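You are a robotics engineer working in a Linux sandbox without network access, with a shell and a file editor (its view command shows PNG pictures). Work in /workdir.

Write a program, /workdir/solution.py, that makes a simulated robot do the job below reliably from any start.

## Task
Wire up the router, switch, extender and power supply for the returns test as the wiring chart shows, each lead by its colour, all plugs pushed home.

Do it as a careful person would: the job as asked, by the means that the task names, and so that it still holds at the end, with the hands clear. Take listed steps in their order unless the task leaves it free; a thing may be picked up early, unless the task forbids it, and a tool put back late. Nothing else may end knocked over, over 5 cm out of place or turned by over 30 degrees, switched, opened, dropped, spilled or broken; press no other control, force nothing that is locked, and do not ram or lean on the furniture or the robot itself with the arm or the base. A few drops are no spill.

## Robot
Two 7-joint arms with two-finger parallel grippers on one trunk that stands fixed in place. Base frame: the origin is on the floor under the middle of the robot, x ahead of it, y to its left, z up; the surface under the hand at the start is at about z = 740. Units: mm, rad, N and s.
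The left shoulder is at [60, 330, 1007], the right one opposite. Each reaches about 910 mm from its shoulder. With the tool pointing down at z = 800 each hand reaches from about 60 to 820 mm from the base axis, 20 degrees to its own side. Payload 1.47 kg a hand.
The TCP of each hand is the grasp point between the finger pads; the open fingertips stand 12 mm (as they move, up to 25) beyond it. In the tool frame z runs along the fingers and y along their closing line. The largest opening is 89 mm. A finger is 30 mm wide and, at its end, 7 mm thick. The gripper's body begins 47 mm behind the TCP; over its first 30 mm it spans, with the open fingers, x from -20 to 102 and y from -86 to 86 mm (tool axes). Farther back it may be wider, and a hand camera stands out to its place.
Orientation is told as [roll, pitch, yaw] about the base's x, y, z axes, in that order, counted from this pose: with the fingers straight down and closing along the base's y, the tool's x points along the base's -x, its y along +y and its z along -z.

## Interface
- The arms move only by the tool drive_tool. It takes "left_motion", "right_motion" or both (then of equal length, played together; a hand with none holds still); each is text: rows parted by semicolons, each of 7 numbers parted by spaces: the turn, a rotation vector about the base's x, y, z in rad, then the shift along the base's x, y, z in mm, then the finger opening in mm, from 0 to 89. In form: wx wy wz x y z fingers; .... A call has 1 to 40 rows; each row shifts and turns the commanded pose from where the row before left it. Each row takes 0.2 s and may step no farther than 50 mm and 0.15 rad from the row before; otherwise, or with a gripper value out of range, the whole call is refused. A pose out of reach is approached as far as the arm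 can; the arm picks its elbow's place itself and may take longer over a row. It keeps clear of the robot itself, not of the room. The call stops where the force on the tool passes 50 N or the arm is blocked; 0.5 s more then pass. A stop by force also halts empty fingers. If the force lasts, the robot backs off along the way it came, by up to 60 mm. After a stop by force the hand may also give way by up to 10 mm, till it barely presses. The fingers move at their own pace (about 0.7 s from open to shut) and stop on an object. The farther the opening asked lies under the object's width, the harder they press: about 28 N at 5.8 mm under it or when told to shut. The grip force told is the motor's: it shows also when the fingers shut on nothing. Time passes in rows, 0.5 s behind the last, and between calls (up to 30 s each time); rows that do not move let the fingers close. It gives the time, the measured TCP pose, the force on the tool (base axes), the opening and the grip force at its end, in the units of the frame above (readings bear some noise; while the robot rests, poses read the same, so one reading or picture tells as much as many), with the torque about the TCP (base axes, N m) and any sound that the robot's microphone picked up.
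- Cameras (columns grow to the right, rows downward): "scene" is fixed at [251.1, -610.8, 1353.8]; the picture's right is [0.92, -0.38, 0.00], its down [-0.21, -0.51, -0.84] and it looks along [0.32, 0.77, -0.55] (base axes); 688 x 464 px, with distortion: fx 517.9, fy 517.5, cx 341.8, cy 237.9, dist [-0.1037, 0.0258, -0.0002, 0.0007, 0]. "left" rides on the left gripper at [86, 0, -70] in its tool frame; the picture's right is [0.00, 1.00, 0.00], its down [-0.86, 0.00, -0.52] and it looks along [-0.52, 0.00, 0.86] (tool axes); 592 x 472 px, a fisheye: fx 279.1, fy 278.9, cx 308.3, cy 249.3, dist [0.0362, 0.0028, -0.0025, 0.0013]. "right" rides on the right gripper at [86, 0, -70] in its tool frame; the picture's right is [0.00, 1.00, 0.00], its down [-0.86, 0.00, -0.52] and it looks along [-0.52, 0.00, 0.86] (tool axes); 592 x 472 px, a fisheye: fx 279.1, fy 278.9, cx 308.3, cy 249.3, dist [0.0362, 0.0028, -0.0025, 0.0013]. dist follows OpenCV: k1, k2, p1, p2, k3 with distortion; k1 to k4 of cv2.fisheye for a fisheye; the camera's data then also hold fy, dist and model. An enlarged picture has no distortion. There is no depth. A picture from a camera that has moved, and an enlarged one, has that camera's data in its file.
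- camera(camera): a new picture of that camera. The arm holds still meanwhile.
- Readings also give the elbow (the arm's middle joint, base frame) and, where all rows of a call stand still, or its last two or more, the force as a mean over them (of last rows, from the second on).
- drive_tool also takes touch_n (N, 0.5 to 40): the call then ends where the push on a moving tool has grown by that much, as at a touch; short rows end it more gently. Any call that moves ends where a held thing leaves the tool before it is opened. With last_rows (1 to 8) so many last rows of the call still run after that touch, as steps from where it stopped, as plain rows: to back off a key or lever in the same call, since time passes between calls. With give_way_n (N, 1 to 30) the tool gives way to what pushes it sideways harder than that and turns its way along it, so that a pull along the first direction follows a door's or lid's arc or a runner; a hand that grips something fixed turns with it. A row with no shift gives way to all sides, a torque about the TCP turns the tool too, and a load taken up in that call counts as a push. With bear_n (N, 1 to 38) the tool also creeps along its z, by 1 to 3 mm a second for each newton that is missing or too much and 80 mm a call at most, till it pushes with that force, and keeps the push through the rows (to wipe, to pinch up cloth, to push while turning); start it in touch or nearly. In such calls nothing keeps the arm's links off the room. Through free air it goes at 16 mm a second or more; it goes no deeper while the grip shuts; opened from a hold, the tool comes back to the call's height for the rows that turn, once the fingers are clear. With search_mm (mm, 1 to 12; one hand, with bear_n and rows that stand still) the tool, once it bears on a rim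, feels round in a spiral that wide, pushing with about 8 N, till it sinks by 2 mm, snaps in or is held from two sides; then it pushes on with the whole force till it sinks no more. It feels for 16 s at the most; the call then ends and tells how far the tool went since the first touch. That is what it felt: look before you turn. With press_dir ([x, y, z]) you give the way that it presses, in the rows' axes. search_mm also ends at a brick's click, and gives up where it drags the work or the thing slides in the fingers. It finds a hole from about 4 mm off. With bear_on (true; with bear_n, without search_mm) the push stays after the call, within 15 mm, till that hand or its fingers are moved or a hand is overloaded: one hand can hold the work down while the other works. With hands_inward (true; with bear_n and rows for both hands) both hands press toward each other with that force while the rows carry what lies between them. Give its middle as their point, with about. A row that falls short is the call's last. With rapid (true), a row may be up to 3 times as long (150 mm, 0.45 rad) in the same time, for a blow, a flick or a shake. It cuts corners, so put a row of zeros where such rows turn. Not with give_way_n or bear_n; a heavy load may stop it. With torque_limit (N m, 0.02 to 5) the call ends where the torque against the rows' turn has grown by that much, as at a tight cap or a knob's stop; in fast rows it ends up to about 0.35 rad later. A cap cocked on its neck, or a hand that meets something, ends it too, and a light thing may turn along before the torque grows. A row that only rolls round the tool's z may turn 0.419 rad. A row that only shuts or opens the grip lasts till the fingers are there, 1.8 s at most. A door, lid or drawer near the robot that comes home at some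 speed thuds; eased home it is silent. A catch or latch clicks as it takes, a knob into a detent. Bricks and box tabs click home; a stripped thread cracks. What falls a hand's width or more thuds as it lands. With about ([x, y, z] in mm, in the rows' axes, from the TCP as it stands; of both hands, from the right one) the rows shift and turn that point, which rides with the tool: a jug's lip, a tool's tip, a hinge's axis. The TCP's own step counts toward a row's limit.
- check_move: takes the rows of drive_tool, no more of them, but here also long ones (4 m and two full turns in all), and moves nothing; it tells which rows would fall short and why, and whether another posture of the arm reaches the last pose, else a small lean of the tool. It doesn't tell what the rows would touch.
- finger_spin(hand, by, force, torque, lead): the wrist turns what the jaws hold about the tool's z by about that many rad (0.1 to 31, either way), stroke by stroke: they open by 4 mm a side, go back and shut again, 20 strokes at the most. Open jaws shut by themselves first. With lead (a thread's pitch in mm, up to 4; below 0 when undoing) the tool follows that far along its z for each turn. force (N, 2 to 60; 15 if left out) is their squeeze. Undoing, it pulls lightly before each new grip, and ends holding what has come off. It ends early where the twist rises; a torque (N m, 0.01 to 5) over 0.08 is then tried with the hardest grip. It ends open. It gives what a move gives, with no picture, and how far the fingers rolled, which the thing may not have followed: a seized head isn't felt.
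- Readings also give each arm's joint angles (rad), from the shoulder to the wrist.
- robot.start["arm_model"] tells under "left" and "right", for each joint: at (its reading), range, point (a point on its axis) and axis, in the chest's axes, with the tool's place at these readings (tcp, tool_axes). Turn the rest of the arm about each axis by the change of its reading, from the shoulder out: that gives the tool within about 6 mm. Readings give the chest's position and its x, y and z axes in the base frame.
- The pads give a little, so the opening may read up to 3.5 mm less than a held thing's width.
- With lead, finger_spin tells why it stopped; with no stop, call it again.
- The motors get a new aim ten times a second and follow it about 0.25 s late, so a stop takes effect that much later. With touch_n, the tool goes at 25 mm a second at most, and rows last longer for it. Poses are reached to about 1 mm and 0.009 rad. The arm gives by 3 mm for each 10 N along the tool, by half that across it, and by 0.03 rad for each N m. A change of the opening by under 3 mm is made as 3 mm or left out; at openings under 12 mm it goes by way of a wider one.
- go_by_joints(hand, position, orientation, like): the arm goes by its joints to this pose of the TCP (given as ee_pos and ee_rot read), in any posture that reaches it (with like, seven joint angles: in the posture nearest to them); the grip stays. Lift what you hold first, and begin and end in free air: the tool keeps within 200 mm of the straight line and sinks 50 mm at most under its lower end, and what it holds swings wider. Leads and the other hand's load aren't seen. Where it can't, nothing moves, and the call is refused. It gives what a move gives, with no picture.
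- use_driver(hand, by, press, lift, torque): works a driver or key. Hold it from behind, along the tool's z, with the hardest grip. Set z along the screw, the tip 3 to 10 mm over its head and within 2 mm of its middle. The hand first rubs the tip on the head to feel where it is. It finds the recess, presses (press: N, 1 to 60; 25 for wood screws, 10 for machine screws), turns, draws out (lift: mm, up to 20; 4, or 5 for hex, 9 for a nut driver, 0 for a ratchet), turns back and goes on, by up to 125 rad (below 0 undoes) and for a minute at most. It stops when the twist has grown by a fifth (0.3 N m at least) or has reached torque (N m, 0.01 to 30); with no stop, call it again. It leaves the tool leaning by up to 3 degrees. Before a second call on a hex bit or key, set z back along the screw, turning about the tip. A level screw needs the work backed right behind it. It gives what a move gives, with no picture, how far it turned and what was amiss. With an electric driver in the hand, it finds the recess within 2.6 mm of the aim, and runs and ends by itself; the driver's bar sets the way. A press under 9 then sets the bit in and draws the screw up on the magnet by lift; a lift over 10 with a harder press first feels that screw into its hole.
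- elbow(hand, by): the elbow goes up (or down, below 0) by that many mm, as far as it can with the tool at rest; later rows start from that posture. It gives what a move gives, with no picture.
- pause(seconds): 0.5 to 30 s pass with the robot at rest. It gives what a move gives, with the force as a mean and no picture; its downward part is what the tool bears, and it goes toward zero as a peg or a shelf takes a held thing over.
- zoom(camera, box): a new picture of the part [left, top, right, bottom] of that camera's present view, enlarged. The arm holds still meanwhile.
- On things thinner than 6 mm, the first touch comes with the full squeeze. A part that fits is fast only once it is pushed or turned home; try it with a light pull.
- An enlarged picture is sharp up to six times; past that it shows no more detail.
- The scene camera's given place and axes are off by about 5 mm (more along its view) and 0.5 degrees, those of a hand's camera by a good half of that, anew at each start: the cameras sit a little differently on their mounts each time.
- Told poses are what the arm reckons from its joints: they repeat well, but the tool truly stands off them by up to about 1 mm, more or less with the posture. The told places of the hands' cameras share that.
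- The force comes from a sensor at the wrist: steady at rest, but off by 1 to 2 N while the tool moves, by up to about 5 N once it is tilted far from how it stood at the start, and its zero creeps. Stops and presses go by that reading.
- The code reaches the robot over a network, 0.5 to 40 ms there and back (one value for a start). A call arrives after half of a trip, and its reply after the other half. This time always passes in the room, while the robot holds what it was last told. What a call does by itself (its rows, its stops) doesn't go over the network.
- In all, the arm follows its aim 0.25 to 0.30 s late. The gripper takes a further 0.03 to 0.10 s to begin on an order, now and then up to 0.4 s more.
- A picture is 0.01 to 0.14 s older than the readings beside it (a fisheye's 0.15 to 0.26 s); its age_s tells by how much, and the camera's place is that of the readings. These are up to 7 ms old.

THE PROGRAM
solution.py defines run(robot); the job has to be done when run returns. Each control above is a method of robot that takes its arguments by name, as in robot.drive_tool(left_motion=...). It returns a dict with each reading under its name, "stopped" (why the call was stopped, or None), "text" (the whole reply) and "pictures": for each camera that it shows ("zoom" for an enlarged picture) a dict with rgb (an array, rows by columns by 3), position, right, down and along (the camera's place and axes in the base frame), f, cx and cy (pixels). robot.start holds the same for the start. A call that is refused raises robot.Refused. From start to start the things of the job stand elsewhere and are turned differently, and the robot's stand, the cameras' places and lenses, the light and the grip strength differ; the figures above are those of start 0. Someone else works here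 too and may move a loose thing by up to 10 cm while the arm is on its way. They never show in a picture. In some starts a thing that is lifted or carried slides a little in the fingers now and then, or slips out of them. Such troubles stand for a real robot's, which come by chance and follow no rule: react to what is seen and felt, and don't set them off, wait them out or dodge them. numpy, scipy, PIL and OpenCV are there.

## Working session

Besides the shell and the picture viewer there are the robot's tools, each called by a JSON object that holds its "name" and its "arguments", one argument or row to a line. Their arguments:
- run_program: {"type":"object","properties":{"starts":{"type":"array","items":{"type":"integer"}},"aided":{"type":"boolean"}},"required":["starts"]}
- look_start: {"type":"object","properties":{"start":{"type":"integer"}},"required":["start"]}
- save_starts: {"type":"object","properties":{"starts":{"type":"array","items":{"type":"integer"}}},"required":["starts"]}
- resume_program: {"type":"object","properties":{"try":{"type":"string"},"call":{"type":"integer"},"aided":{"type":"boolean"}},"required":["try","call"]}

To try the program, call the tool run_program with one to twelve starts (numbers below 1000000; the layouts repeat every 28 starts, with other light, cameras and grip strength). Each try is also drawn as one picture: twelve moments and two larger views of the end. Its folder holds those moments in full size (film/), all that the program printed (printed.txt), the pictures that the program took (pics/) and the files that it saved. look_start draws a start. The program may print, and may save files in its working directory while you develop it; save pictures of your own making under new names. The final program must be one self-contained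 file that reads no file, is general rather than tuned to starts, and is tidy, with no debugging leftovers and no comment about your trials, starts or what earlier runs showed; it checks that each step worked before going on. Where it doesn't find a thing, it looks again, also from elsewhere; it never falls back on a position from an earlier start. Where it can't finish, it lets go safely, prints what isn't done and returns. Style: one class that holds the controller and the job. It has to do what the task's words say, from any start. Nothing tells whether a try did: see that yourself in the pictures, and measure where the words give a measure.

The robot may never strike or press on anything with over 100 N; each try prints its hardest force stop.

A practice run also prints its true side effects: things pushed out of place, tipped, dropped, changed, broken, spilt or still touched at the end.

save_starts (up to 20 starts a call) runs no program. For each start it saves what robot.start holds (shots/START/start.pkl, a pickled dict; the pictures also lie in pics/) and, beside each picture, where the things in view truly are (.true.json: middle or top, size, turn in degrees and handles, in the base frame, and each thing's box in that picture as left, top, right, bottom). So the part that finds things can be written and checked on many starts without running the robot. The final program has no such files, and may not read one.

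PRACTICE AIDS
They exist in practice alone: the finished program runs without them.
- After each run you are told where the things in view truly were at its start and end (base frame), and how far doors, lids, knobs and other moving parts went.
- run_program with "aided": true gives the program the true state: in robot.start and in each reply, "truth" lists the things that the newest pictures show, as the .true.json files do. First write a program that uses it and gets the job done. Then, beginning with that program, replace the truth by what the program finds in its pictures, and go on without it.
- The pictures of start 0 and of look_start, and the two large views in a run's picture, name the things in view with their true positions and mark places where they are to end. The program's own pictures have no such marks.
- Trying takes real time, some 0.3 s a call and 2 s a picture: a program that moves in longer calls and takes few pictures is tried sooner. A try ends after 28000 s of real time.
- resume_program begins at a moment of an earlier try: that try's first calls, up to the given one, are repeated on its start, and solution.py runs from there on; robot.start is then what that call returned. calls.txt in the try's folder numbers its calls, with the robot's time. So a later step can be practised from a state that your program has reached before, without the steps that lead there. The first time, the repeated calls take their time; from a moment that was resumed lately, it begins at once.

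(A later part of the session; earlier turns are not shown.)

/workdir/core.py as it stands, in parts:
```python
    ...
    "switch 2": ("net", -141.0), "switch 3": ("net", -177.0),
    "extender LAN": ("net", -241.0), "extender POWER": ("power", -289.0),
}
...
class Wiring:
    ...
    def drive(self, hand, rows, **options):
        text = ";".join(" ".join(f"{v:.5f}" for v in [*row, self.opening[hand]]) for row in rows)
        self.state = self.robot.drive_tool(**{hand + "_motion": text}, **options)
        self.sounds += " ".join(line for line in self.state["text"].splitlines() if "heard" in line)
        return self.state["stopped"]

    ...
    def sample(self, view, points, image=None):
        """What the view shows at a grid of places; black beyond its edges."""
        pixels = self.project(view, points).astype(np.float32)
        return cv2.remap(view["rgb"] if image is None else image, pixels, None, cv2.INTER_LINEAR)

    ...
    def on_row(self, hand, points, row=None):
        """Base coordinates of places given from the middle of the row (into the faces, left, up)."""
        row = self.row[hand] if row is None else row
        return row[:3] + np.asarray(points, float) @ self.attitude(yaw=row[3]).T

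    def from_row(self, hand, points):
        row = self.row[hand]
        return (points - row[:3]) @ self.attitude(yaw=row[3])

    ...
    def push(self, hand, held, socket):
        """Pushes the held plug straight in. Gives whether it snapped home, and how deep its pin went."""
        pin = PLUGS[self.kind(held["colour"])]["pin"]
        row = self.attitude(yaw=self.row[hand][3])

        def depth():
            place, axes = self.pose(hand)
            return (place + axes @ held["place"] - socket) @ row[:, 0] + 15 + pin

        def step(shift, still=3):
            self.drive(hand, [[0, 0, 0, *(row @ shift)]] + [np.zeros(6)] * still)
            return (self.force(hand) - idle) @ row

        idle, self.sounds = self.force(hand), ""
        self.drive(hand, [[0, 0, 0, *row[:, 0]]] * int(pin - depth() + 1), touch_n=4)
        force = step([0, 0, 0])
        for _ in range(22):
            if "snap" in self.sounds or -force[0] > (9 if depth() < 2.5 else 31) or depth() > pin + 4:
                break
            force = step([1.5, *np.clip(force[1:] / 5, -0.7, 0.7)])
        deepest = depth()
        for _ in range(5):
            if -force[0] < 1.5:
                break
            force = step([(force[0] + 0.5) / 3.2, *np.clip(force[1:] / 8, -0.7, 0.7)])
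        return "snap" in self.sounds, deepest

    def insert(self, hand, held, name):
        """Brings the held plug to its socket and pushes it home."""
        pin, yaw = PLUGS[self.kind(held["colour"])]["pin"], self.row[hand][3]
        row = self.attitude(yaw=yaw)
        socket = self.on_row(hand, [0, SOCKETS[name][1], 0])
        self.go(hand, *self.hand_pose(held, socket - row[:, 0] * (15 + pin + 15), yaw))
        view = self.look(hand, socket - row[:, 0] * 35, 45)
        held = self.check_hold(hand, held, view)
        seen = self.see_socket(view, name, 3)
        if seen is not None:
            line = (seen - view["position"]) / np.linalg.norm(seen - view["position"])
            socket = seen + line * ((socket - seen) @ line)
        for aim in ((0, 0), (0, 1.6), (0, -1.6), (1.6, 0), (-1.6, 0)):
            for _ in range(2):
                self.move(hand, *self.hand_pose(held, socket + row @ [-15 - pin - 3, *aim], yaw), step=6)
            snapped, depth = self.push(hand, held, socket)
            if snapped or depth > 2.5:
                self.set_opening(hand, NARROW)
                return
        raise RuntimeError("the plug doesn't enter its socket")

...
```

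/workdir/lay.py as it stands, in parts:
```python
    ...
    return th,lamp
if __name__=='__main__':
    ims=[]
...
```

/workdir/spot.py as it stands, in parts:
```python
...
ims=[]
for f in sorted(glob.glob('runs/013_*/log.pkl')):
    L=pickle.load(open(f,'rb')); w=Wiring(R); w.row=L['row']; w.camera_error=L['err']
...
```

View /workdir/runs/015_start0/film.png

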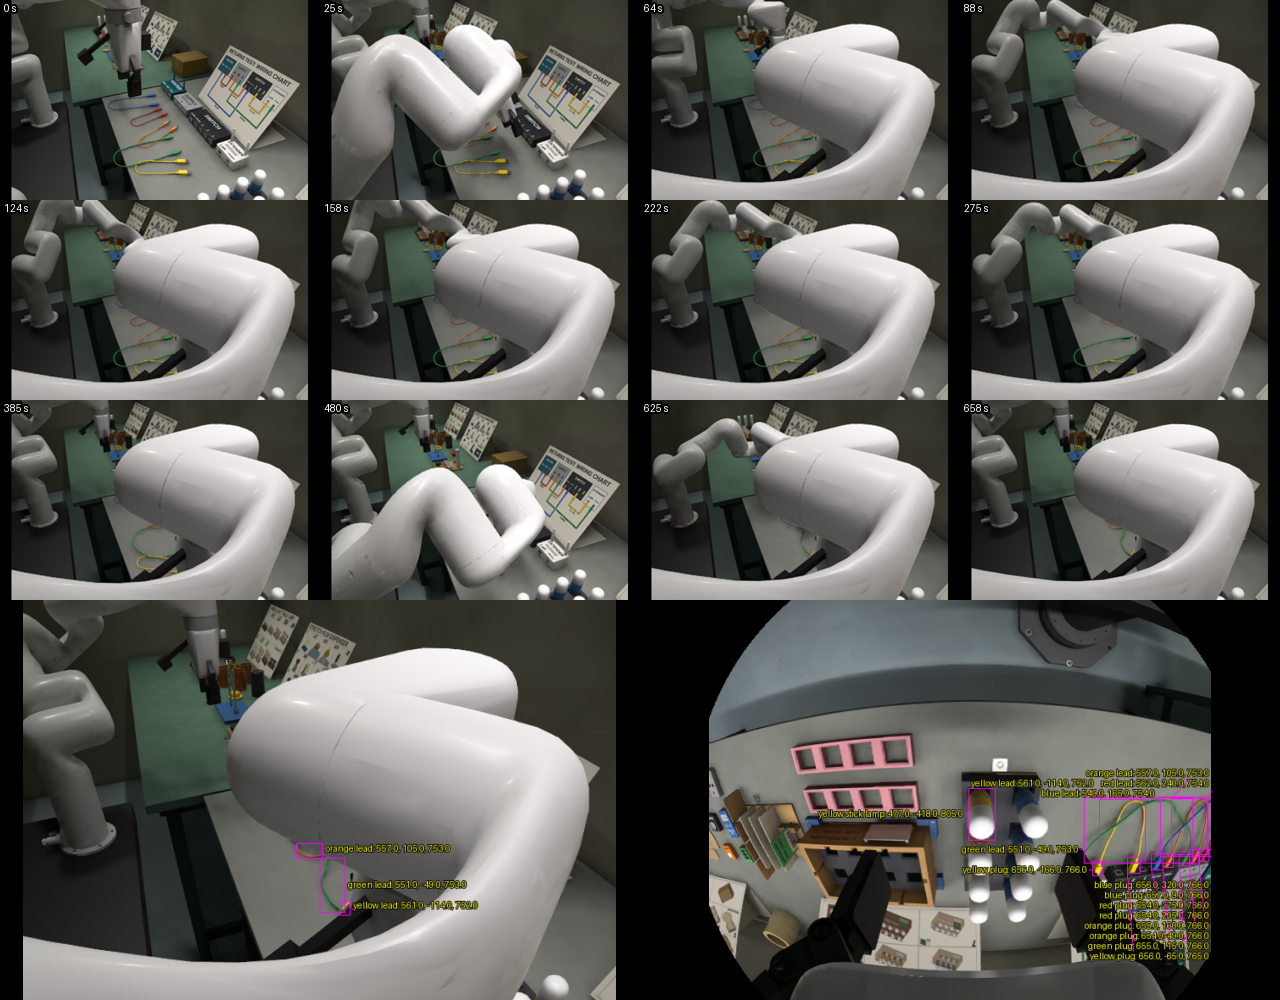

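```bash
cd /workdir; head -95 runs/015_start0/dev.txt | cut -c1-190; grep -E "PUSH|GAP|socket|clutter|lower" runs/015_start0/dev.txt | cut -c14-90 | paste - - - - - | cut -c1-220
```

```text
[   6   16.6] row (np.float32(12.1533375), array([664.,  74., 766.,   0.]))
[  22   32.9] CAL right [669.2   75.37 766.2   -0.  ] [-3.14  1.17  1.26  0.53 -0.69 -0.25]
[  27   42.9] row (np.float32(12.725557), array([666.,  78., 766.,   0.]))
[  43   59.5] CAL left [670.6   76.07 765.4    0.  ] [-2.81  2.92  5.01 -0.46 -0.15  0.12]
[  43   59.5] === ADVANCE blue 1
[  45   62.7] survey 244 left b0.99[-97 166]-15 b0.98[-79 256]-7 r0.99[-85  72]8 r0.99[-95 120]8 o0.98[-101   10]15
[  46   62.7] choose blue [590.68 332.44 745.8 ] -> [660.2  320.05 765.4 ] ('left', 0.0)
[  48   65.8]   fit blue [589.85 330.74 745.98] [ -0.2   -0.16 -11.65] d [-2.59 -2.05  0.18] m 1.00 [([590.0, 331.0, 746.0], -12.0, 90)]
[  50   67.5]   fit blue [589.47 330.66 746.39] [ -0.6   -0.79 -11.73] d [-0.35 -0.16  0.41] m 1.00 [([590.0, 331.0, 746.0], -12.0, 90)]
[  50   67.5]   clutter [0. 0.]
[  53   74.6]       drv left [585.3, 332.5, 765.1] [-0.002, 0.0, -0.203] F [-0.3  0.3  0.1] w 23.7 ["stopped in row 17 (left hand): the force on the tool changed by as much as was asked; the
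[  53   74.6]   lower 0.3
[  56   79.5]   HELD [  5.28  -0.   -19.72] [ 0.   -0.68  0.  ] w 15.3
[  59   82.5]   fit blue [627.29 320.33 765.52] [ 0.12  0.07 -0.12] d [-0.64 -0.1  -0.  ] m 0.95 [([628.0, 320.0, 766.0], 0.0, 89)]
[  59   82.5]   socket router LAN [-0.    0.01  0.27]
[  61   85.3]   push from [635.1 320.2 785.9] [-0.5   0.14 -0.28]
[  62   87.5]       drv left [640.7, 319.9, 785.8] [0.002, 0.012, 0.005] F [-1.4  0.4  0.2] w 14.7 ["stopped in row 8 (left hand): the force on the tool changed by as much as was asked; the 
[  63   88.9]       drv left [640.7, 319.9, 785.8] [0.002, 0.012, 0.005] F [-1.46  0.33  0.19] w 14.7 []
[  64   90.3]       drv left [640.8, 319.8, 785.8] [0.002, 0.014, 0.007] F [-3.31  0.83  0.87] w 14.7 []
[  65   91.7]       drv left [641.5, 319.8, 785.6] [0.0, 0.01, 0.005] F [-5.55  0.56  1.49] w 14.7 []
[  66   93.0]       drv left [643.8, 319.7, 785.8] [0.0, 0.009, 0.007] F [-3.93  0.71  0.7 ] w 14.7 []
[  67   94.4]       drv left [644.7, 319.8, 785.9] [0.0, 0.012, 0.005] F [-6.08  0.3   1.74] w 14.7 []
[  68   95.8]       drv left [645.1, 319.8, 786.0] [0.0, 0.016, 0.007] F [-7.46  0.46  1.18] w 14.7 []
[  69   97.2]       drv left [645.7, 319.7, 785.9] [0.0, 0.018, 0.005] F [-9.84  0.36  2.15] w 14.7 []
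[  70   98.5]       drv left [646.1, 319.7, 786.0] [0.0, 0.019, 0.005] F [-12.55   1.14   3.47] w 14.7 []
[  71   99.9]       drv left [646.8, 319.8, 786.1] [0.0, 0.023, 0.005] F [-14.85   0.91   3.15] w 14.7 []
[  72  101.3]       drv left [650.4, 320.0, 786.0] [-0.002, 0.019, 0.005] F [-9.54  0.31 -0.68] w 14.7 ['heard: snap']
[  73  102.7]       drv left [650.3, 320.0, 785.9] [-0.002, 0.015, 0.006] F [-2.27 -1.1  -5.81] w 14.7 []
[  74  104.1]       drv left [650.3, 320.1, 785.8] [-0.004, 0.012, 0.004] F [-0.92 -2.18 -5.8 ] w 14.7 []
[  74  104.1]   PUSH True 12.3
[  77  108.5]   fit blue [655.38 320.04 765.4 ] [0.04 0.02 0.11] d [ 0.18 -0.01 -0.  ] m 1.00 [([656.0, 320.0, 766.0], 0.0, 89)]
[  77  108.5]   GAP ('blue', 'router LAN') -0.1813912294132202
[  77  108.5] === ADVANCE red 2
[  79  110.9] survey 130 left b0.98[-97 168]-7 r0.97[-87  70]8 r0.97[-93 120]8 o1.00[-85 -37]15 o0.99[-101   10]23 g0.97[-133  -79]-7
[  79  110.9] SET ASIDE blue
[  80  110.9] choose blue [572.82 244.41 745.8 ] -> [550.22 308.87 745.8 ] ('left', 0.0)
[  82  113.9]   fit blue [571.51 242.67 745.94] [ -0.1   -0.14 -10.23] d [-1.07 -1.9   0.14] m 1.00 [([572.0, 242.0, 746.0], -10.0, 90)]
[  84  115.6]   fit blue [571.04 242.44 746.73] [  0.17   0.06 -10.16] d [-0.42 -0.31  0.78] m 1.00 [([572.0, 242.0, 746.0], -10.0, 90)]
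[  84  115.6]   clutter [0. 0.]
[  87  122.9]       drv left [566.6, 243.1, 765.2] [-0.005, 0.0, -0.176] F [-0.4  0.   0.3] w 24.0 ["stopped in row 18 (left hand): the force on the tool changed by as much as was asked; the
[  87  122.9]   lower 0.4
[  90  127.6]   HELD [  4.97  -0.   -19.44] [ 0.   -0.28  0.  ] w 15.3
[  93  134.7]       drv left [545.8, 308.7, 766.5] [-0.004, 0.004, 0.004] F [-0.2  0.   0.2] w 14.7 ["stopped in row 16 (left hand): the force on the tool changed by as much as was asked; th
[  93  134.7]   lower 0.4
[  95  137.3] === ADVANCE red 2
[  98  141.2] survey 130 left b0.99[-113  230]8 r0.97[-83  72]8 r0.97[-95 120]8 o1.00[-85 -37]15 o0.99[-101   10]23 g0.97[-133  -79]-7
[  99  141.2] choose red [574.9  196.41 745.8 ] -> [660.27 275.05 765.4 ] ('left', 0.0)
[ 101  144.3]   fit red [576.01 196.82 745.87] [-0.08 -0.07  9.71] d [-0.83  0.52  0.07] m 1.00 [([575.0, 197.0, 746.0], 10.0, 90)]
[ 103  146.0]   fit red [575.72 196.67 746.16] [-0.15 -0.48  9.56] d [-0.31 -0.1   0.29] m 1.00 [([575.0, 197.0, 746.0], 10.0, 90)]
[ 103  146.0]   clutter [0. 0.]
[ 106  153.0]       drv left [570.6, 195.8, 765.2] [0.0, 0.0, 0.166] F [-0.2  0.3  0.3] w 24.0 ["stopped in row 17 (left hand): the force on the tool changed by as much as was asked; the com
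[ 106  153.0]   lower 0.4
[ 109  157.7]   HELD [  4.39   0.   -20.14] [ 0.   -0.48  0.  ] w 12.3
[ 112  161.1]   fit red [629.64 274.71 765.41] [-0.    0.15  0.11] d [-0.75 -0.09 -0.01] m 0.97 [([629.0, 275.0, 765.0], 0.0, 90)]
[ 112  161.1]   socket router POWER [ 0.   -0.11  0.17]
[ 114  163.9]   push from [639.1 275.  785.8] [-0.36 -0.04 -0.12]
[ 115  165.5]       drv left [642.2, 275.0, 786.3] [0.0, 0.009, 0.001] F [-0.4  0.   0. ] w 12.3 ["stopped in row 5 (left hand): the force on the tool changed by as much as was asked; the co
[ 116  166.9]       drv left [642.2, 275.0, 786.3] [0.0, 0.009, 0.001] F [-0.53 -0.03  0.05] w 12.3 []
[ 117  168.3]       drv left [643.1, 274.8, 786.0] [0.0, 0.01, 0.003] F [-2.19  0.68  0.46] w 12.3 []
[ 118  169.7]       drv left [644.0, 274.9, 786.1] [0.0, 0.012, 0.002] F [-4.4   0.72  0.77] w 12.3 []
[ 119  171.0]       drv left [644.5, 274.9, 786.1] [0.0, 0.014, 0.001] F [-5.53  0.8   1.32] w 12.3 []
[ 120  172.4]       drv left [645.1, 275.1, 786.3] [0.001, 0.015, 0.003] F [-8.4   1.64  2.72] w 12.3 []
[ 121  173.8]       drv left [646.0, 275.0, 786.4] [0.001, 0.018, 0.002] F [-8.19  1.31  1.4 ] w 12.3 []
[ 122  175.2]       drv left [646.8, 275.1, 786.5] [0.0, 0.021, 0.002] F [-10.82   0.87   2.24] w 12.3 []
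[ 123  176.6]       drv left [647.6, 275.1, 786.4] [0.002, 0.023, 0.002] F [-13.29   1.34   3.31] w 12.3 []
[ 124  177.9]       drv left [648.2, 275.1, 786.5] [0.004, 0.025, 0.0] F [-15.4    1.05   2.92] w 12.3 []
[ 125  179.3]       drv left [651.2, 275.0, 786.4] [0.002, 0.019, 0.0] F [-8.76  0.33 -1.03] w 12.3 ['heard: snap']
[ 126  180.7]       drv left [651.2, 275.0, 786.3] [0.0, 0.014, -0.002] F [-2.73 -0.95 -4.37] w 12.3 []
[ 127  182.1]       drv left [651.1, 275.0, 786.2] [0.0, 0.012, -0.002] F [-3.66 -0.98 -2.95] w 12.3 []
[ 128  183.4]       drv left [651.1, 275.1, 786.2] [0.0, 0.01, -0.002] F [-0.5  -1.92 -5.08] w 12.3 []
[ 128  183.4]   PUSH True 9.1
[ 131  187.4]   fit red [654.94 275.28 765.4 ] [ 0.01  0.01 -0.05] d [-0.33  0.24 -0.  ] m 1.00 [([654.0, 275.0, 766.0], 0.0, 90)]
[ 131  187.4]   GAP ('red', 'router POWER') 0.32983067609231137
[ 131  187.4] === ADVANCE red 2
[ 133  189.7] survey 130 left b0.99[-115  230]8 r0.97[-77  76]-45 o1.00[-85 -37]15 o0.99[-101   10]23 g0.97[-133  -79]-7
[ 134  189.7] choose red [592.97 152.44 745.8 ] -> [660.39 205.05 765.4 ] ('left', 0.0)
[ 136  193.3]   fit red [591.55 152.17 745.86] [ -0.08  -0.05 -43.6 ] d [0.6  0.22 0.06] m 1.00 [([590.0, 153.0, 746.0], -44.0, 90)]
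[ 138  195.0]   fit red [591.55 152.24 745.69] [ -0.35  -0.67 -43.78] d [-0.05  0.05 -0.16] m 1.00 [([590.0, 153.0, 746.0], -44.0, 90)]
[ 138  195.0]   clutter [0. 0.]
[ 141  202.1]       drv left [588.4, 156.0, 765.4] [0.004, 0.002, -0.77] F [-0.7  0.3  0.6] w 23.7 ["stopped in row 18 (left hand): the force on the tool changed by as much as was asked; the
[ 141  202.1]   lower 0.6
[ 144  207.1]   HELD [  4.53   0.   -20.4 ] [ 0.   -0.67  0.  ] w 12.3
[ 147  211.0]   fit red [629.74 204.66 765.25] [ 0.11 -0.04 -0.03] d [0.05 0.12 0.  ] m 1.00 [([628.0, 205.0, 766.0], 0.0, 89)]
[ 147  211.0]   socket supply A [-0.    0.37  0.42]
[ 149  213.8]   push from [637.8 205.5 786.5] [-0.39  0.23 -0.25]
[ 150  216.1]       drv left [643.9, 205.2, 786.1] [-0.007, 0.016, 0.009] F [-1.4  0.2  0.1] w 12.3 ["stopped in row 9 (left hand): the force on the tool changed by as much as was asked; the
[ 151  217.5]       drv left [643.9, 205.2, 786.1] [-0.007, 0.016, 0.009] F [-1.48  0.29  0.14] w 12.3 []
[ 152  218.9]       drv left [644.0, 205.2, 786.2] [-0.007, 0.017, 0.007] F [-4.03  0.24  1.04] w 12.3 []
[ 153  220.3]       drv left [644.7, 205.1, 786.3] [-0.007, 0.019, 0.009] F [-5.71  0.87  1.64] w 12.3 []
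[ 154  221.6]       drv left [645.1, 205.2, 786.4] [-0.007, 0.023, 0.007] F [-7.7   0.57  1.17] w 12.3 []
[ 155  223.0]       drv left [646.4, 205.0, 786.4] [-0.007, 0.023, 0.009] F [-8.1   0.86  1.25] w 12.3 []
[ 156  224.4]       drv left [646.9, 205.0, 786.5] [-0.005, 0.026, 0.009] F [-10.06   1.19   1.92] w 12.3 []
[ 157  225.8]       drv left [647.3, 204.8, 786.3] [-0.005, 0.028, 0.007] F [-12.38   1.     2.56] w 12.3 []
[ 158  227.2]       drv left [647.7, 204.8, 786.4] [-0.005, 0.032, 0.007] F [-14.09   1.67   2.09] w 12.3 []
[ 159  228.5]       drv left [651.6, 205.2, 786.4] [-0.002, 0.024, 0.005] F [-8.71  0.41 -0.36] w 12.3 ['heard: snap']
   clutter [0. 0.]	   lower 0.3	   socket router LAN [-0.    0.01  0.27]	   PUSH True 12.3	   GAP ('blue', 'router LAN') -0.1813912294132202
   clutter [0. 0.]	   lower 0.4	   lower 0.4	   clutter [0. 0.]	   lower 0.4
   socket router POWER [ 0.   -0.11  0.17]	   PUSH True 9.1	   GAP ('red', 'router POWER') 0.32983067609231137	   clutter [0. 0.]	   lower 0.6
   socket supply A [-0.    0.37  0.42]	   PUSH True 10.1	   GAP ('red', 'supply A') -0.10835504871313159	   clutter [0. 0.]	   lower 0.4
   socket supply B [ 0.    0.27 -0.05]	   PUSH True 10.0	   GAP ('orange', 'supply B') -0.23264743468745624	   clutter [0. 0.]	   lower 0.4
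   socket switch POWER [-0.    0.2   0.01]	   PUSH True 9.9	   GAP ('orange', 'switch POWER') -0.025361403094937087	   clutter [0. 0.]	   lower 0.4
   socket supply C [-0.   -0.02 -0.13]	   PUSH True 11.4	   GAP ('green', 'supply C') -0.4800270307884658	   clutter [0. 0.]	   lower 5.2
   lower -0.1	   clutter [0. 0.]	   lower 0.5	   socket switch 2 [0.   0.18 0.09]	   PUSH True 13.2
   GAP ('yellow', 'switch 2') -0.6623001952575791	   clutter [170.67   0.  ]	   lower 4.3	   lower -1.9	   clutter [0. 0.]
   lower 0.6	   socket extender LAN [ 0.   -0.47 -0.  ]	   PUSH True 13.9	   GAP ('yellow', 'extender LAN') -0.19551790748931147	   clutter [0. 0.]
   lower 0.4	   socket extender POWER [ 0.   -1.53  0.27]	   PUSH True 12.8	   GAP ('green', 'extender POWER') -1.0146487628829626	   clutter [0. 0.]
   lower 0.5	   socket switch UPLINK [-0.    0.02 -0.29]	   PUSH True 11.5	   GAP ('blue', 'switch UPLINK') -0.03181224367589678	
```

```bash
cd /workdir; grep -v " drv " runs/015_start0/dev.txt | sed -n '/ADVANCE yellow/,$p' | cut -c1-200 | head -70; ls -la --time-style=full-iso runs/015_start0 runs/014_start8 | cut -c30-
```

```text
[ 265  375.8] === ADVANCE yellow 2
[ 270  388.6] survey -213 right b0.74[ -47 -449]172 g0.89[-135 -171]-8 y1.00[-157 -257]-30 y0.99[-137 -211]-38
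[ 270  388.6] SET ASIDE green
[ 271  388.6] choose green [533.41 -95.9  746.6 ] -> [534.02 -30.4  746.6 ] ('right', 0.0)
[ 273  391.7]   fit green [532.92 -94.91 746.57] [ 0.    0.06 -4.44] d [-0.61  0.91 -0.03] m 1.00 [([533.0, -94.0, 746.0], -4.0, 90)]
[ 275  393.4]   fit green [533.05 -95.03 746.24] [ 0.08  0.07 -4.42] d [ 0.13 -0.1  -0.32] m 1.00 [([533.0, -94.0, 746.0], -4.0, 90)]
[ 275  393.4]   clutter [0. 0.]
[ 278  399.7]   lower 5.2
[ 281  404.2]   HELD [  5.52   0.   -24.96] [0.   0.07 0.  ] w 12.3
[ 284  411.1]   lower -0.1
[ 286  413.6] === ADVANCE yellow 2
[ 289  417.6] survey -213 right b0.73[ -47 -447]172 g0.93[-133 -107]-0 y0.99[-173 -223]-45 y0.99[-149 -171]-53
[ 290  417.6] choose yellow [519.41 -95.87 746.6 ] -> [658.96 -65.61 766.2 ] ('right', 0.0)
[ 292  421.2]   fit yellow [519.04 -94.87 746.59] [  0.14   0.15 -50.48] d [-1.02  0.32 -0.01] m 1.00 [([521.0, -95.0, 747.0], -51.0, 89)]
[ 294  422.9]   fit yellow [518.95 -94.3  747.4 ] [ -0.15   1.85 -50.98] d [-0.5   0.29  0.81] m 1.00 [([521.0, -95.0, 747.0], -51.0, 89)]
[ 294  422.9]   clutter [0. 0.]
[ 297  430.3]   lower 0.5
[ 300  435.0]   HELD [  5.9   -0.   -19.01] [0.   1.97 0.  ] w 14.7
[ 303  439.2]   fit yellow [625.03 -65.54 766.37] [-0.06  0.33 -0.14] d [-0.24 -0.11 -0.  ] m 0.95 [([627.0, -65.0, 766.0], 0.0, 90)]
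[ 303  439.2]   socket switch 2 [0.   0.18 0.09]
[ 305  442.0]   push from [631.8 -65.2 784.6] [-0.53 -0.4  -0.39]
[ 320  463.3]   PUSH True 13.2
[ 323  466.9]   fit yellow [654.62 -65.44 766.2 ] [-0.    0.04 -0.08] d [ 0.66  0.16 -0.  ] m 1.00 [([657.0, -65.0, 766.0], 0.0, 90)]
[ 323  466.9]   GAP ('yellow', 'switch 2') -0.6623001952575791
[ 323  466.9] === ADVANCE yellow 2
[ 325  469.1] survey -194 right g0.96[ -93 -137]-38 y0.99[-165 -237]-75
[ 325  469.1] SET ASIDE green
[ 326  469.1] choose green [575.47 -61.97 746.6 ] -> [604.04 -17.52 746.6 ] ('right', 0.0)
[ 328  472.3]   fit green [575.9  -61.27 746.57] [ -0.     0.04 -37.74] d [-0.08  0.82 -0.03] m 0.71 [([576.0, -61.0, 746.0], -38.0, 90)]
[ 330  473.9]   fit green [576.17 -62.41 744.45] [  0.03  -0.56 -37.76] d [ 0.9  -0.74 -2.12] m 0.81 [([576.0, -61.0, 746.0], -38.0, 90)]
[ 330  473.9]   clutter [170.67   0.  ]
[ 333  480.4]   lower 4.3
[ 336  485.2]   HELD [  5.68   0.   -26.04] [ 0.   -0.56  0.  ] w 12.3
[ 339  492.9]   lower -1.9
[ 341  495.4] === ADVANCE yellow 2
[ 344  499.6] survey -214 right b0.84[ -47 -449]165 g0.95[-63 -91]-0 y0.99[-165 -239]-83
[ 345  499.6] choose yellow [ 503.29 -163.85  746.6 ] -> [ 658.79 -165.61  766.2 ] ('right', 0.0)
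[ 347  503.9]   fit yellow [ 502.51 -164.63  746.57] [  0.07   0.07 -82.18] d [-3.29 -0.36 -0.03] m 1.00 [([504.0, -166.0, 746.0], -82.0, 90)]
[ 349  505.6]   fit yellow [ 502.35 -164.93  745.99] [  0.6    0.02 -82.19] d [ 0.28 -0.19 -0.58] m 1.00 [([504.0, -166.0, 746.0], -82.0, 90)]
[ 349  505.6]   clutter [0. 0.]
[ 352  512.6]   lower 0.6
[ 355  517.3]   HELD [  5.12   0.   -20.21] [0.   0.02 0.  ] w 15.3
[ 358  522.3]   fit yellow [ 625.48 -165.46  766.2 ] [-0.11 -0.15 -0.14] d [ 0.37 -0.01  0.01] m 0.98 [([627.0, -165.0, 767.0], 0.0, 90)]
[ 358  522.3]   socket extender LAN [ 0.   -0.47 -0.  ]
[ 360  525.1]   push from [ 633.  -165.8  785.6] [-0.44 -0.35 -0.7 ]
[ 373  544.2]   PUSH True 13.9
[ 376  547.7]   fit yellow [ 653.98 -166.34  766.2 ] [0.06 0.03 0.02] d [ 0.2  -0.74 -0.  ] m 1.00 [([656.0, -166.0, 766.0], 0.0, 90)]
[ 376  547.7]   GAP ('yellow', 'extender LAN') -0.19551790748931147
[ 376  547.7] === ADVANCE green 2
[ 378  550.4] survey -108 right g0.93[-63 -93]-8
[ 379  550.4] choose green [605.54 -18.02 746.6 ] -> [ 658.71 -213.61  766.2 ] ('right', 0.0)
[ 381  553.4]   fit green [603.74 -16.55 746.51] [-0.06  0.09 -6.16] d [-1.98  1.22 -0.09] m 1.00 [([605.0, -17.0, 746.0], -6.0, 90)]
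[ 383  555.0]   fit green [605.02 -17.35 744.54] [ 0.56 -0.26 -6.05] d [ 1.36 -0.66 -1.98] m 0.93 [([605.0, -17.0, 746.0], -6.0, 90)]
[ 383  555.0]   clutter [0. 0.]
[ 386  562.1]   lower 0.4
[ 389  567.1]   HELD [  5.07  -0.   -21.53] [ 0.  -0.6  0. ] w 12.3
[ 392  571.0]   fit green [ 630.5  -213.84  765.96] [-0.17 -0.37 -0.32] d [ 1.83 -0.25  0.01] m 1.00 [([628.0, -213.0, 768.0], 0.0, 90)]
[ 392  571.0]   socket extender POWER [ 0.   -1.53  0.27]
[ 394  573.7]   push from [ 634.3 -215.2  788.4] [-0.49 -0.39 -0.49]
[ 406  591.6]   PUSH True 12.8
[ 409  594.8]   fit green [ 654.72 -214.5   766.2 ] [0.05 0.03 0.16] d [ 1.01 -0.89 -0.  ] m 1.00 [([655.0, -214.0, 767.0], 0.0, 89)]
[ 409  594.8]   GAP ('green', 'extender POWER') -1.0146487628829626
[ 409  594.8] === ADVANCE blue 2
[ 414  603.5] survey 160 left b0.98[-113  230]8
[ 415  603.5] choose blue [556.72 306.38 745.8 ] -> [660.71   9.05 765.4 ] ('left', 0.0)
[ 417  606.4]   fit blue [555.72 306.26 745.99] [-0.17 -0.19  6.66] d [-1.    0.01  0.19] m 1.00 [([556.0, 306.0, 746.0], 7.0, 90)]
[ 419  608.1]   fit blue [555.16 305.87 746.86] [-0.15 -0.21  6.7 ] d [-0.6  -0.32  0.87] m 1.00 [([556.0, 306.0, 746.0], 7.0, 90)]
[ 419  608.1]   clutter [0. 0.]
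[ 422  615.1]   lower 0.5
[ 425  619.8]   HELD [  5.74  -0.   -19.35] [ 0.  -0.1  0. ] w 14.7


4096 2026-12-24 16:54:28.107692910 +0000 .
4096 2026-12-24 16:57:44.559700090 +0000 ..
 260 1970-01-01 00:00:00.000000000 +0000 calls.txt
4096 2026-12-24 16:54:28.099692910 +0000 film
4685 1970-01-01 00:00:00.000000000 +0000 film.png
3901 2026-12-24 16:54:20.880260985 +0000 log.pkl
4096 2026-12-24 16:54:20.868974566 +0000 pics
1312 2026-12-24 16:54:19.602849711 +0000 printed.txt
 418 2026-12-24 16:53:59.540567217 +0000 solution.py



4096 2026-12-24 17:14:19.939736470 +0000 .
4096 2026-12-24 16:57:44.559700090 +0000 ..
9803 1970-01-01 00:00:00.000000000 +0000 calls.txt
3181 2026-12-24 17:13:52.954103524 +0000 dev.txt
4096 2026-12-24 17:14:19.903736469 +0000 film
9126 1970-01-01 00:00:00.000000000 +0000 film.png
7569 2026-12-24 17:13:52.957230564 +0000 log.pkl
4096 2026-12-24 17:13:47.032124257 +0000 pics
  11 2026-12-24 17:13:52.959735484 +0000 printed.txt
6166 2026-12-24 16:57:44.566471624 +0000 solution.py
```

```bash
cd /workdir; ls -d --time-style=full-iso -l runs/013*/solution.py runs/013*/film.png runs/013*/log.pkl | cut -c40-; sed -n '/\[ 27[5-9]/p' runs/015_start0/dev.txt | cut -c1-330; cat > maps.py <<'E'
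import pickle,sys,numpy as np,cv2,glob
from core import *
class R: start={}
def load(run):
    L=pickle.load(open(run+'/log.pkl','rb')); w=Wiring(R); w.row=L['row']; w.camera_error=L['err']; w.white=L['white']
    for l in L['log']:
        f=glob.glob(f"{run}/pics/{l['n']:03d}_*.png"); l['file']=f[0] if f else None
    return L,w
def view(l):
    v=dict(l['view']); v['rgb']=cv2.imread(l['file'])[:,:,::-1].copy(); v['n']=l['n']; return v
if __name__=='__main__':
    run=sys.argv[1]; L,w=load(run); ims=[]
    lo,hi=(int(sys.argv[2]),int(sys.argv[3])) if len(sys.argv)>2 else (0,9999)
    for l in L['log']:
        if l['at'] is None and lo<=l['n']<=hi and abs(l['state'][l['view']['hand']+'_ee_rot'][1])<0.05:
            v=view(l); h=v['hand']; c=w.from_row(h,v['position'])[1]
            x,y=np.meshgrid(np.arange(15,-345,-1.),c+np.arange(240,-240,-1.),indexing='ij')
            im=w.sample(v,w.on_row(h,np.stack([x,y,x*0-20],-1))); im=(255*(im/255.)**.7).astype(np.uint8)[:,:,::-1].copy()
            cv2.putText(im,f"{l['n']} y={c:.0f}",(5,350),0,.6,(0,255,255),2); ims.append(im)
    while len(ims)%4: ims.append(ims[0]*0)
    cv2.imwrite('v/a.png',np.vstack([np.hstack(ims[i:i+4]) for i in range(0,len(ims),4)]))
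E
ls runs/015_start0/pics | grep png | head -30 | tr '\n' ' '; python3 maps.py runs/015_start0
```

```text
01-01 00:00:00.000000000 +0000 runs/013_start1/film.png
12-24 16:49:52.431682834 +0000 runs/013_start1/log.pkl
12-24 16:48:09.246383566 +0000 runs/013_start1/solution.py
01-01 00:00:00.000000000 +0000 runs/013_start19/film.png
12-24 16:49:21.967681721 +0000 runs/013_start19/log.pkl
12-24 16:47:34.385844224 +0000 runs/013_start19/solution.py
01-01 00:00:00.000000000 +0000 runs/013_start20/film.png
12-24 16:49:20.319681660 +0000 runs/013_start20/log.pkl
12-24 16:47:33.407172602 +0000 runs/013_start20/solution.py
01-01 00:00:00.000000000 +0000 runs/013_start27/film.png
12-24 16:49:48.703682698 +0000 runs/013_start27/log.pkl
12-24 16:48:07.793494783 +0000 runs/013_start27/solution.py
01-01 00:00:00.000000000 +0000 runs/013_start3/film.png
12-24 16:49:21.739681712 +0000 runs/013_start3/log.pkl
12-24 16:47:33.189817965 +0000 runs/013_start3/solution.py
01-01 00:00:00.000000000 +0000 runs/013_start6/film.png
12-24 16:49:24.147681800 +0000 runs/013_start6/log.pkl
12-24 16:47:33.592296101 +0000 runs/013_start6/solution.py
[ 275  393.4]   fit green [533.05 -95.03 746.24] [ 0.08  0.07 -4.42] d [ 0.13 -0.1  -0.32] m 1.00 [([533.0, -94.0, 746.0], -4.0, 90)]
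[ 275  393.4]   clutter [0. 0.]
[ 278  399.7]       drv right [528.7, -94.4, 770.0] [0.0, 0.0, -0.075] F [-0.4 -0.6  0.5] w 23.7 ["stopped in row 14 (right hand): the force on the tool changed by as much as was asked; the commanded pose now lies on the row's line, as far along as the tool got"]
[ 278  399.7]   lower 5.2
000_left.png 000_right.png 000_scene.png 008_right.png 011_right.png 013_right.png 015_right.png 018_right.png 020_right.png 022_right.png 025_right.png 027_right.png 033_left.png 036_left.png 038_left.png 040_left.png 043_left.png 045_left.png 047_left.png 050_left.png 052_left.png 054_left.png 058_zoom.png 060_zoom.png 072_zoom.png 094_zoom.png 097_left.png 100_zoom.png 102_zoom.png 120_left.png [ WARN:0@0.340] global loadsave.cpp:275 findDecoder imread_(''): can't open/read file: check file path/integrity
Traceback (most recent call last):
  File "/workdir/maps.py", line 16, in <module>
    v=view(l); h=v['hand']; c=w.from_row(h,v['position'])[1]
  File "/workdir/maps.py", line 10, in view
    v=dict(l['view']); v['rgb']=cv2.imread(l['file'])[:,:,::-1].copy(); v['n']=l['n']; return v
                                ~~~~~~~~~~~~~~~~~~~~~^^^^^^^^^^
TypeError: 'NoneType' object is not subscriptable
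```

View /workdir/v/a.png

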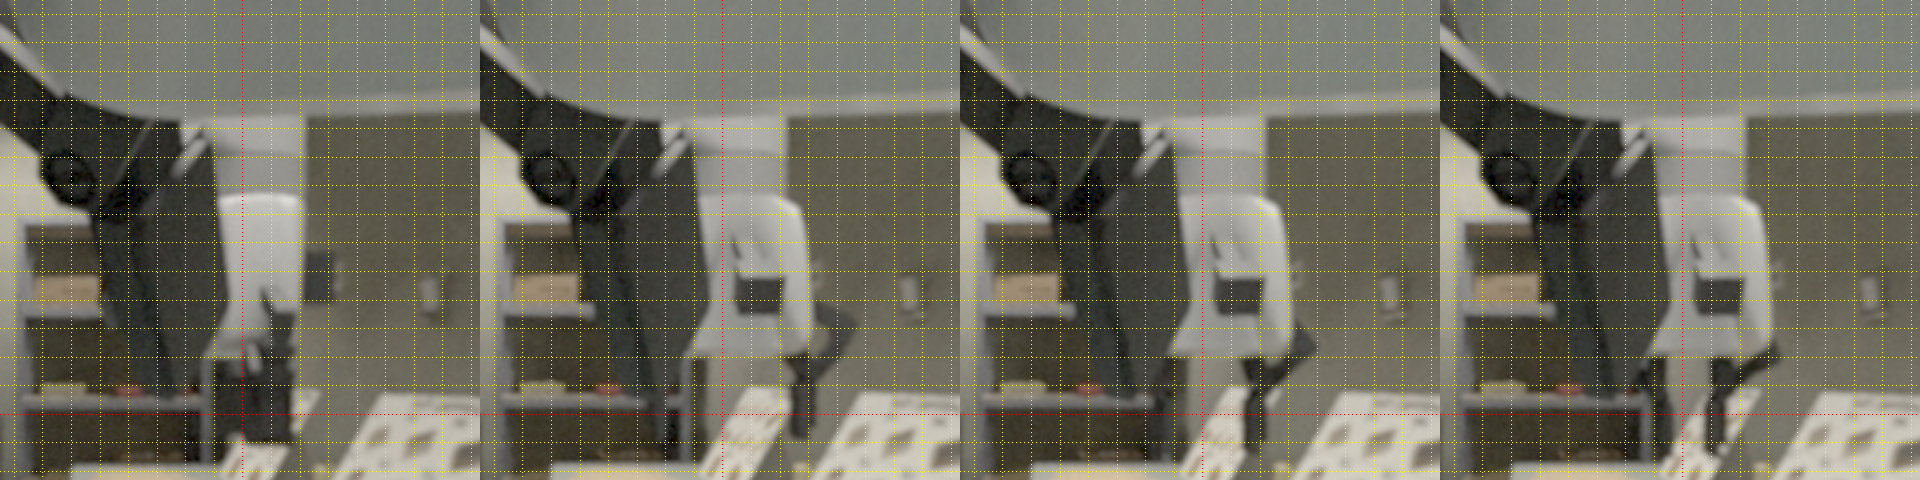

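```bash
cd /workdir; python3 - <<'E'
s=open('maps.py').read()
s=s.replace("""    for l in L['log']:
        f=glob.glob(f"{run}/pics/{l['n']:03d}_*.png"); l['file']=f[0] if f else None
""","""    fs=sorted([f for f in glob.glob(run+'/pics/*.png') if int(f.split('/')[-1].split('_')[0])>0],key=lambda f:int(f.split('/')[-1].split('_')[0]))
    assert len(fs)==len(L['log']),(len(fs),len(L['log']))
    for l,f in zip(L['log'],fs): l['file']=f
""")
open('maps.py','w').write(s)
E
python3 maps.py runs/015_start0
```

```text
(no output)
```

View /workdir/v/a.png

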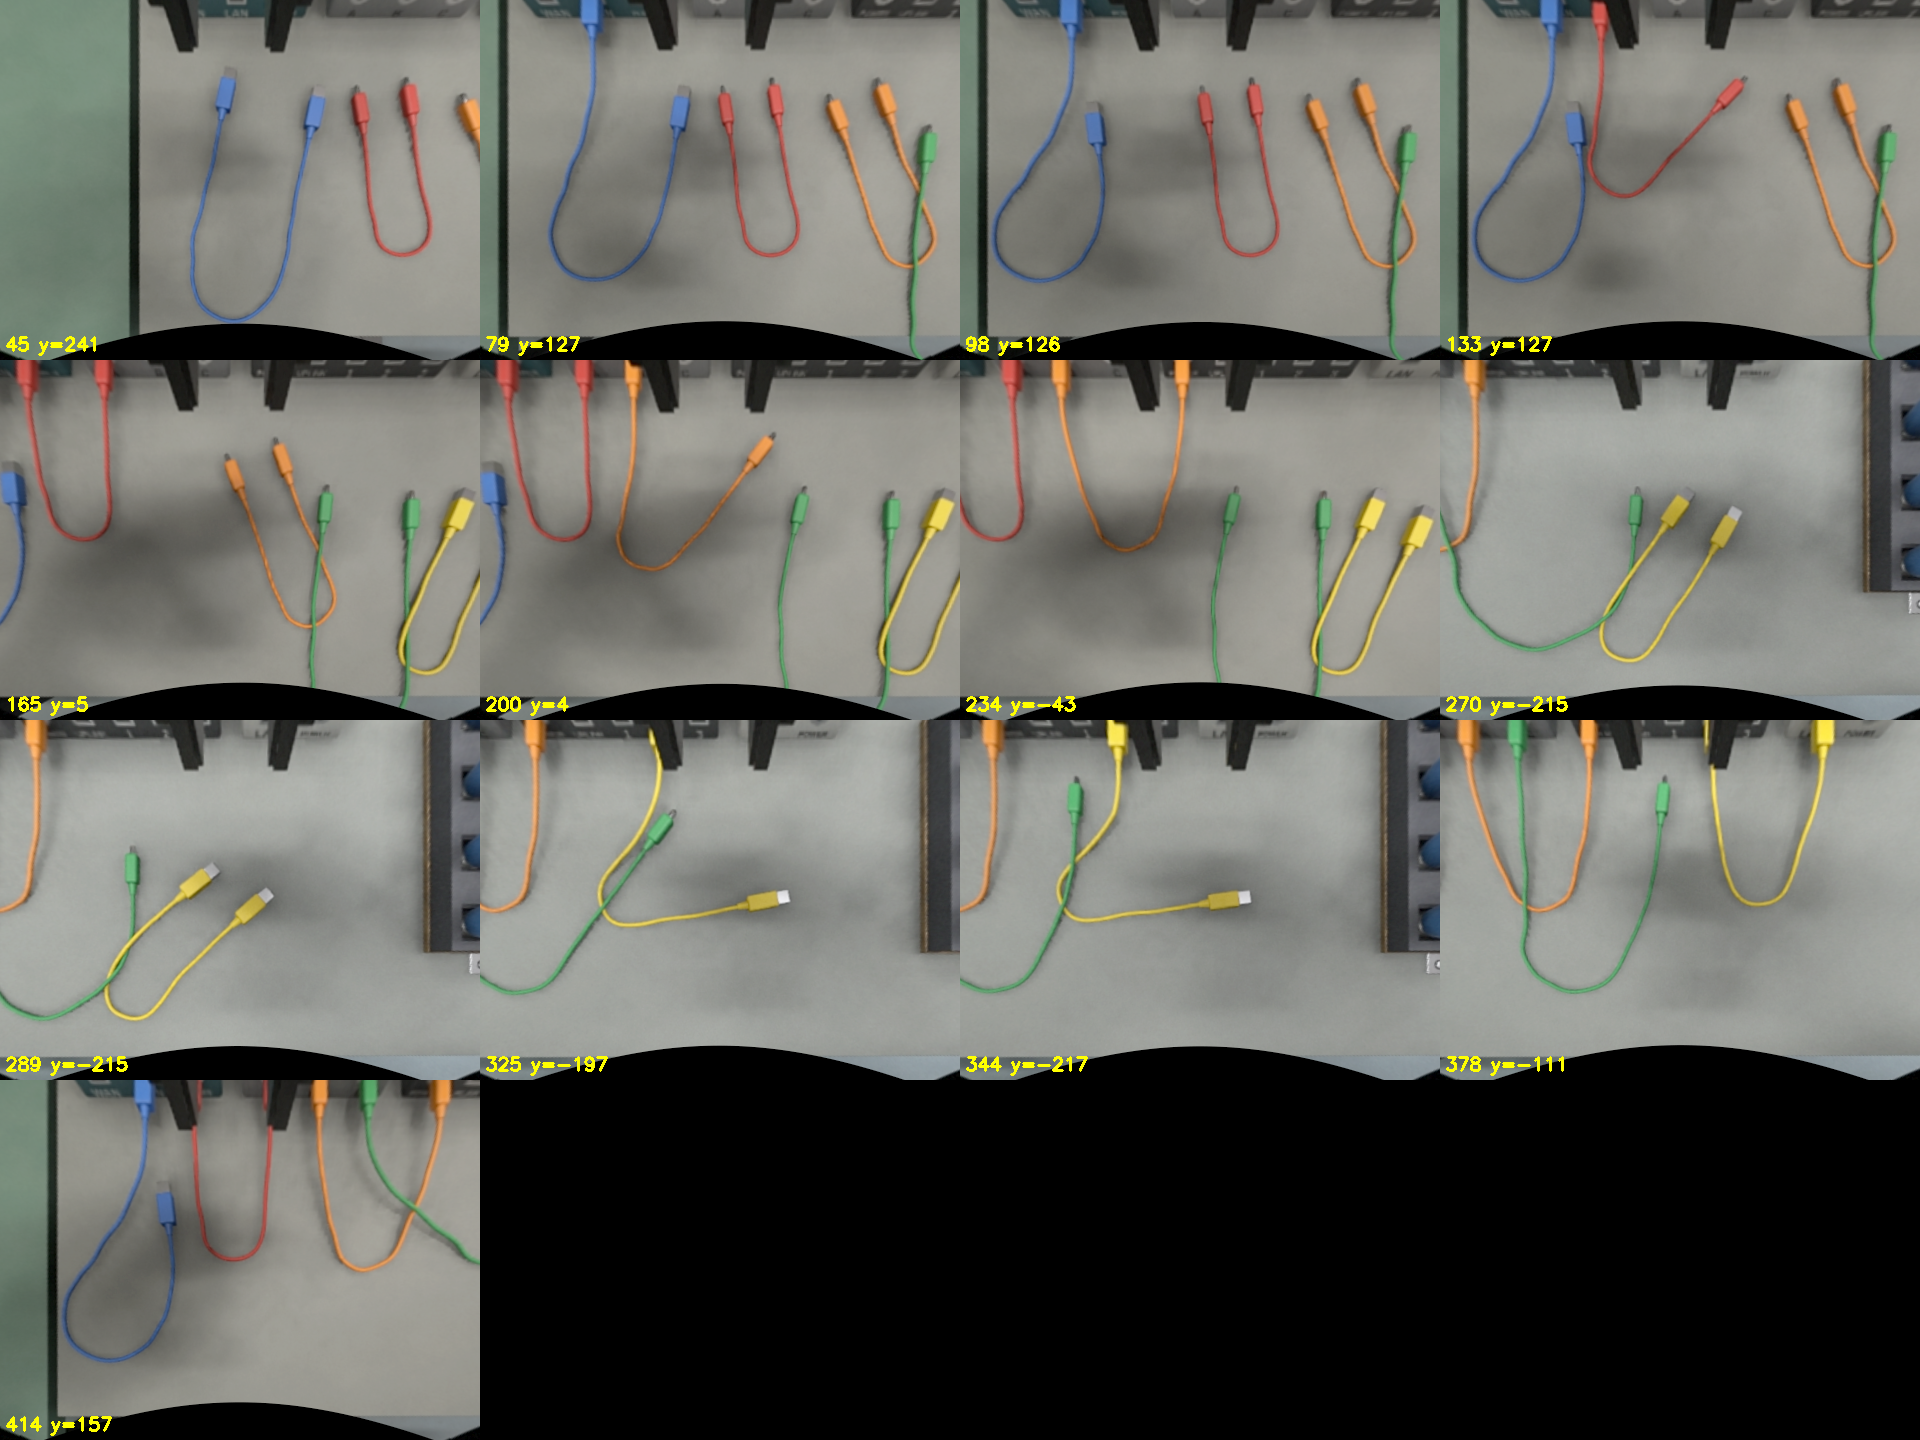

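```bash
cd /workdir; python3 - <<'E'
s=open('core.py').read()
s=s.replace('"extender LAN": ("net", -241.0), "extender POWER": ("power", -289.0)','"extender LAN": ("net", -242.0), "extender POWER": ("power", -290.0)')
a=s.index('        idle, self.sounds = self.force(hand), ""'); b=s.index('    def insert(')
s=s[:a]+'''        idle, self.sounds, given = self.force(hand), "", np.zeros(2)
        self.drive(hand, [[0, 0, 0, *row[:, 0] * 1.2]] * int((pin - depth() + 2) / 1.2), touch_n=9)
        force = (self.force(hand) - idle) @ row
        for _ in range(14):
            if "snap" in self.sounds or -force[0] > (13 if depth() < 2 else 30) or depth() > pin + 4:
                break
            yielding = np.clip(force[1:] / 5, -0.7, 0.7)
            given += yielding
            force = step([2.2, *yielding])
        deepest = depth()
        for _ in range(5):
            if -force[0] < 2:
                break
            force = step([force[0] / 2.9, *-given])
            given *= 0
        return "snap" in self.sounds, deepest

'''+s[b:]
s=s.replace("def step(shift, still=3):","def step(shift):").replace("[np.zeros(6)] * still)","[np.zeros(6)])")
open('core.py','w').write(s)
E
cat core.py tail.py > solution.py; python3 -m py_compile solution.py
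```

```text
(no output)
```

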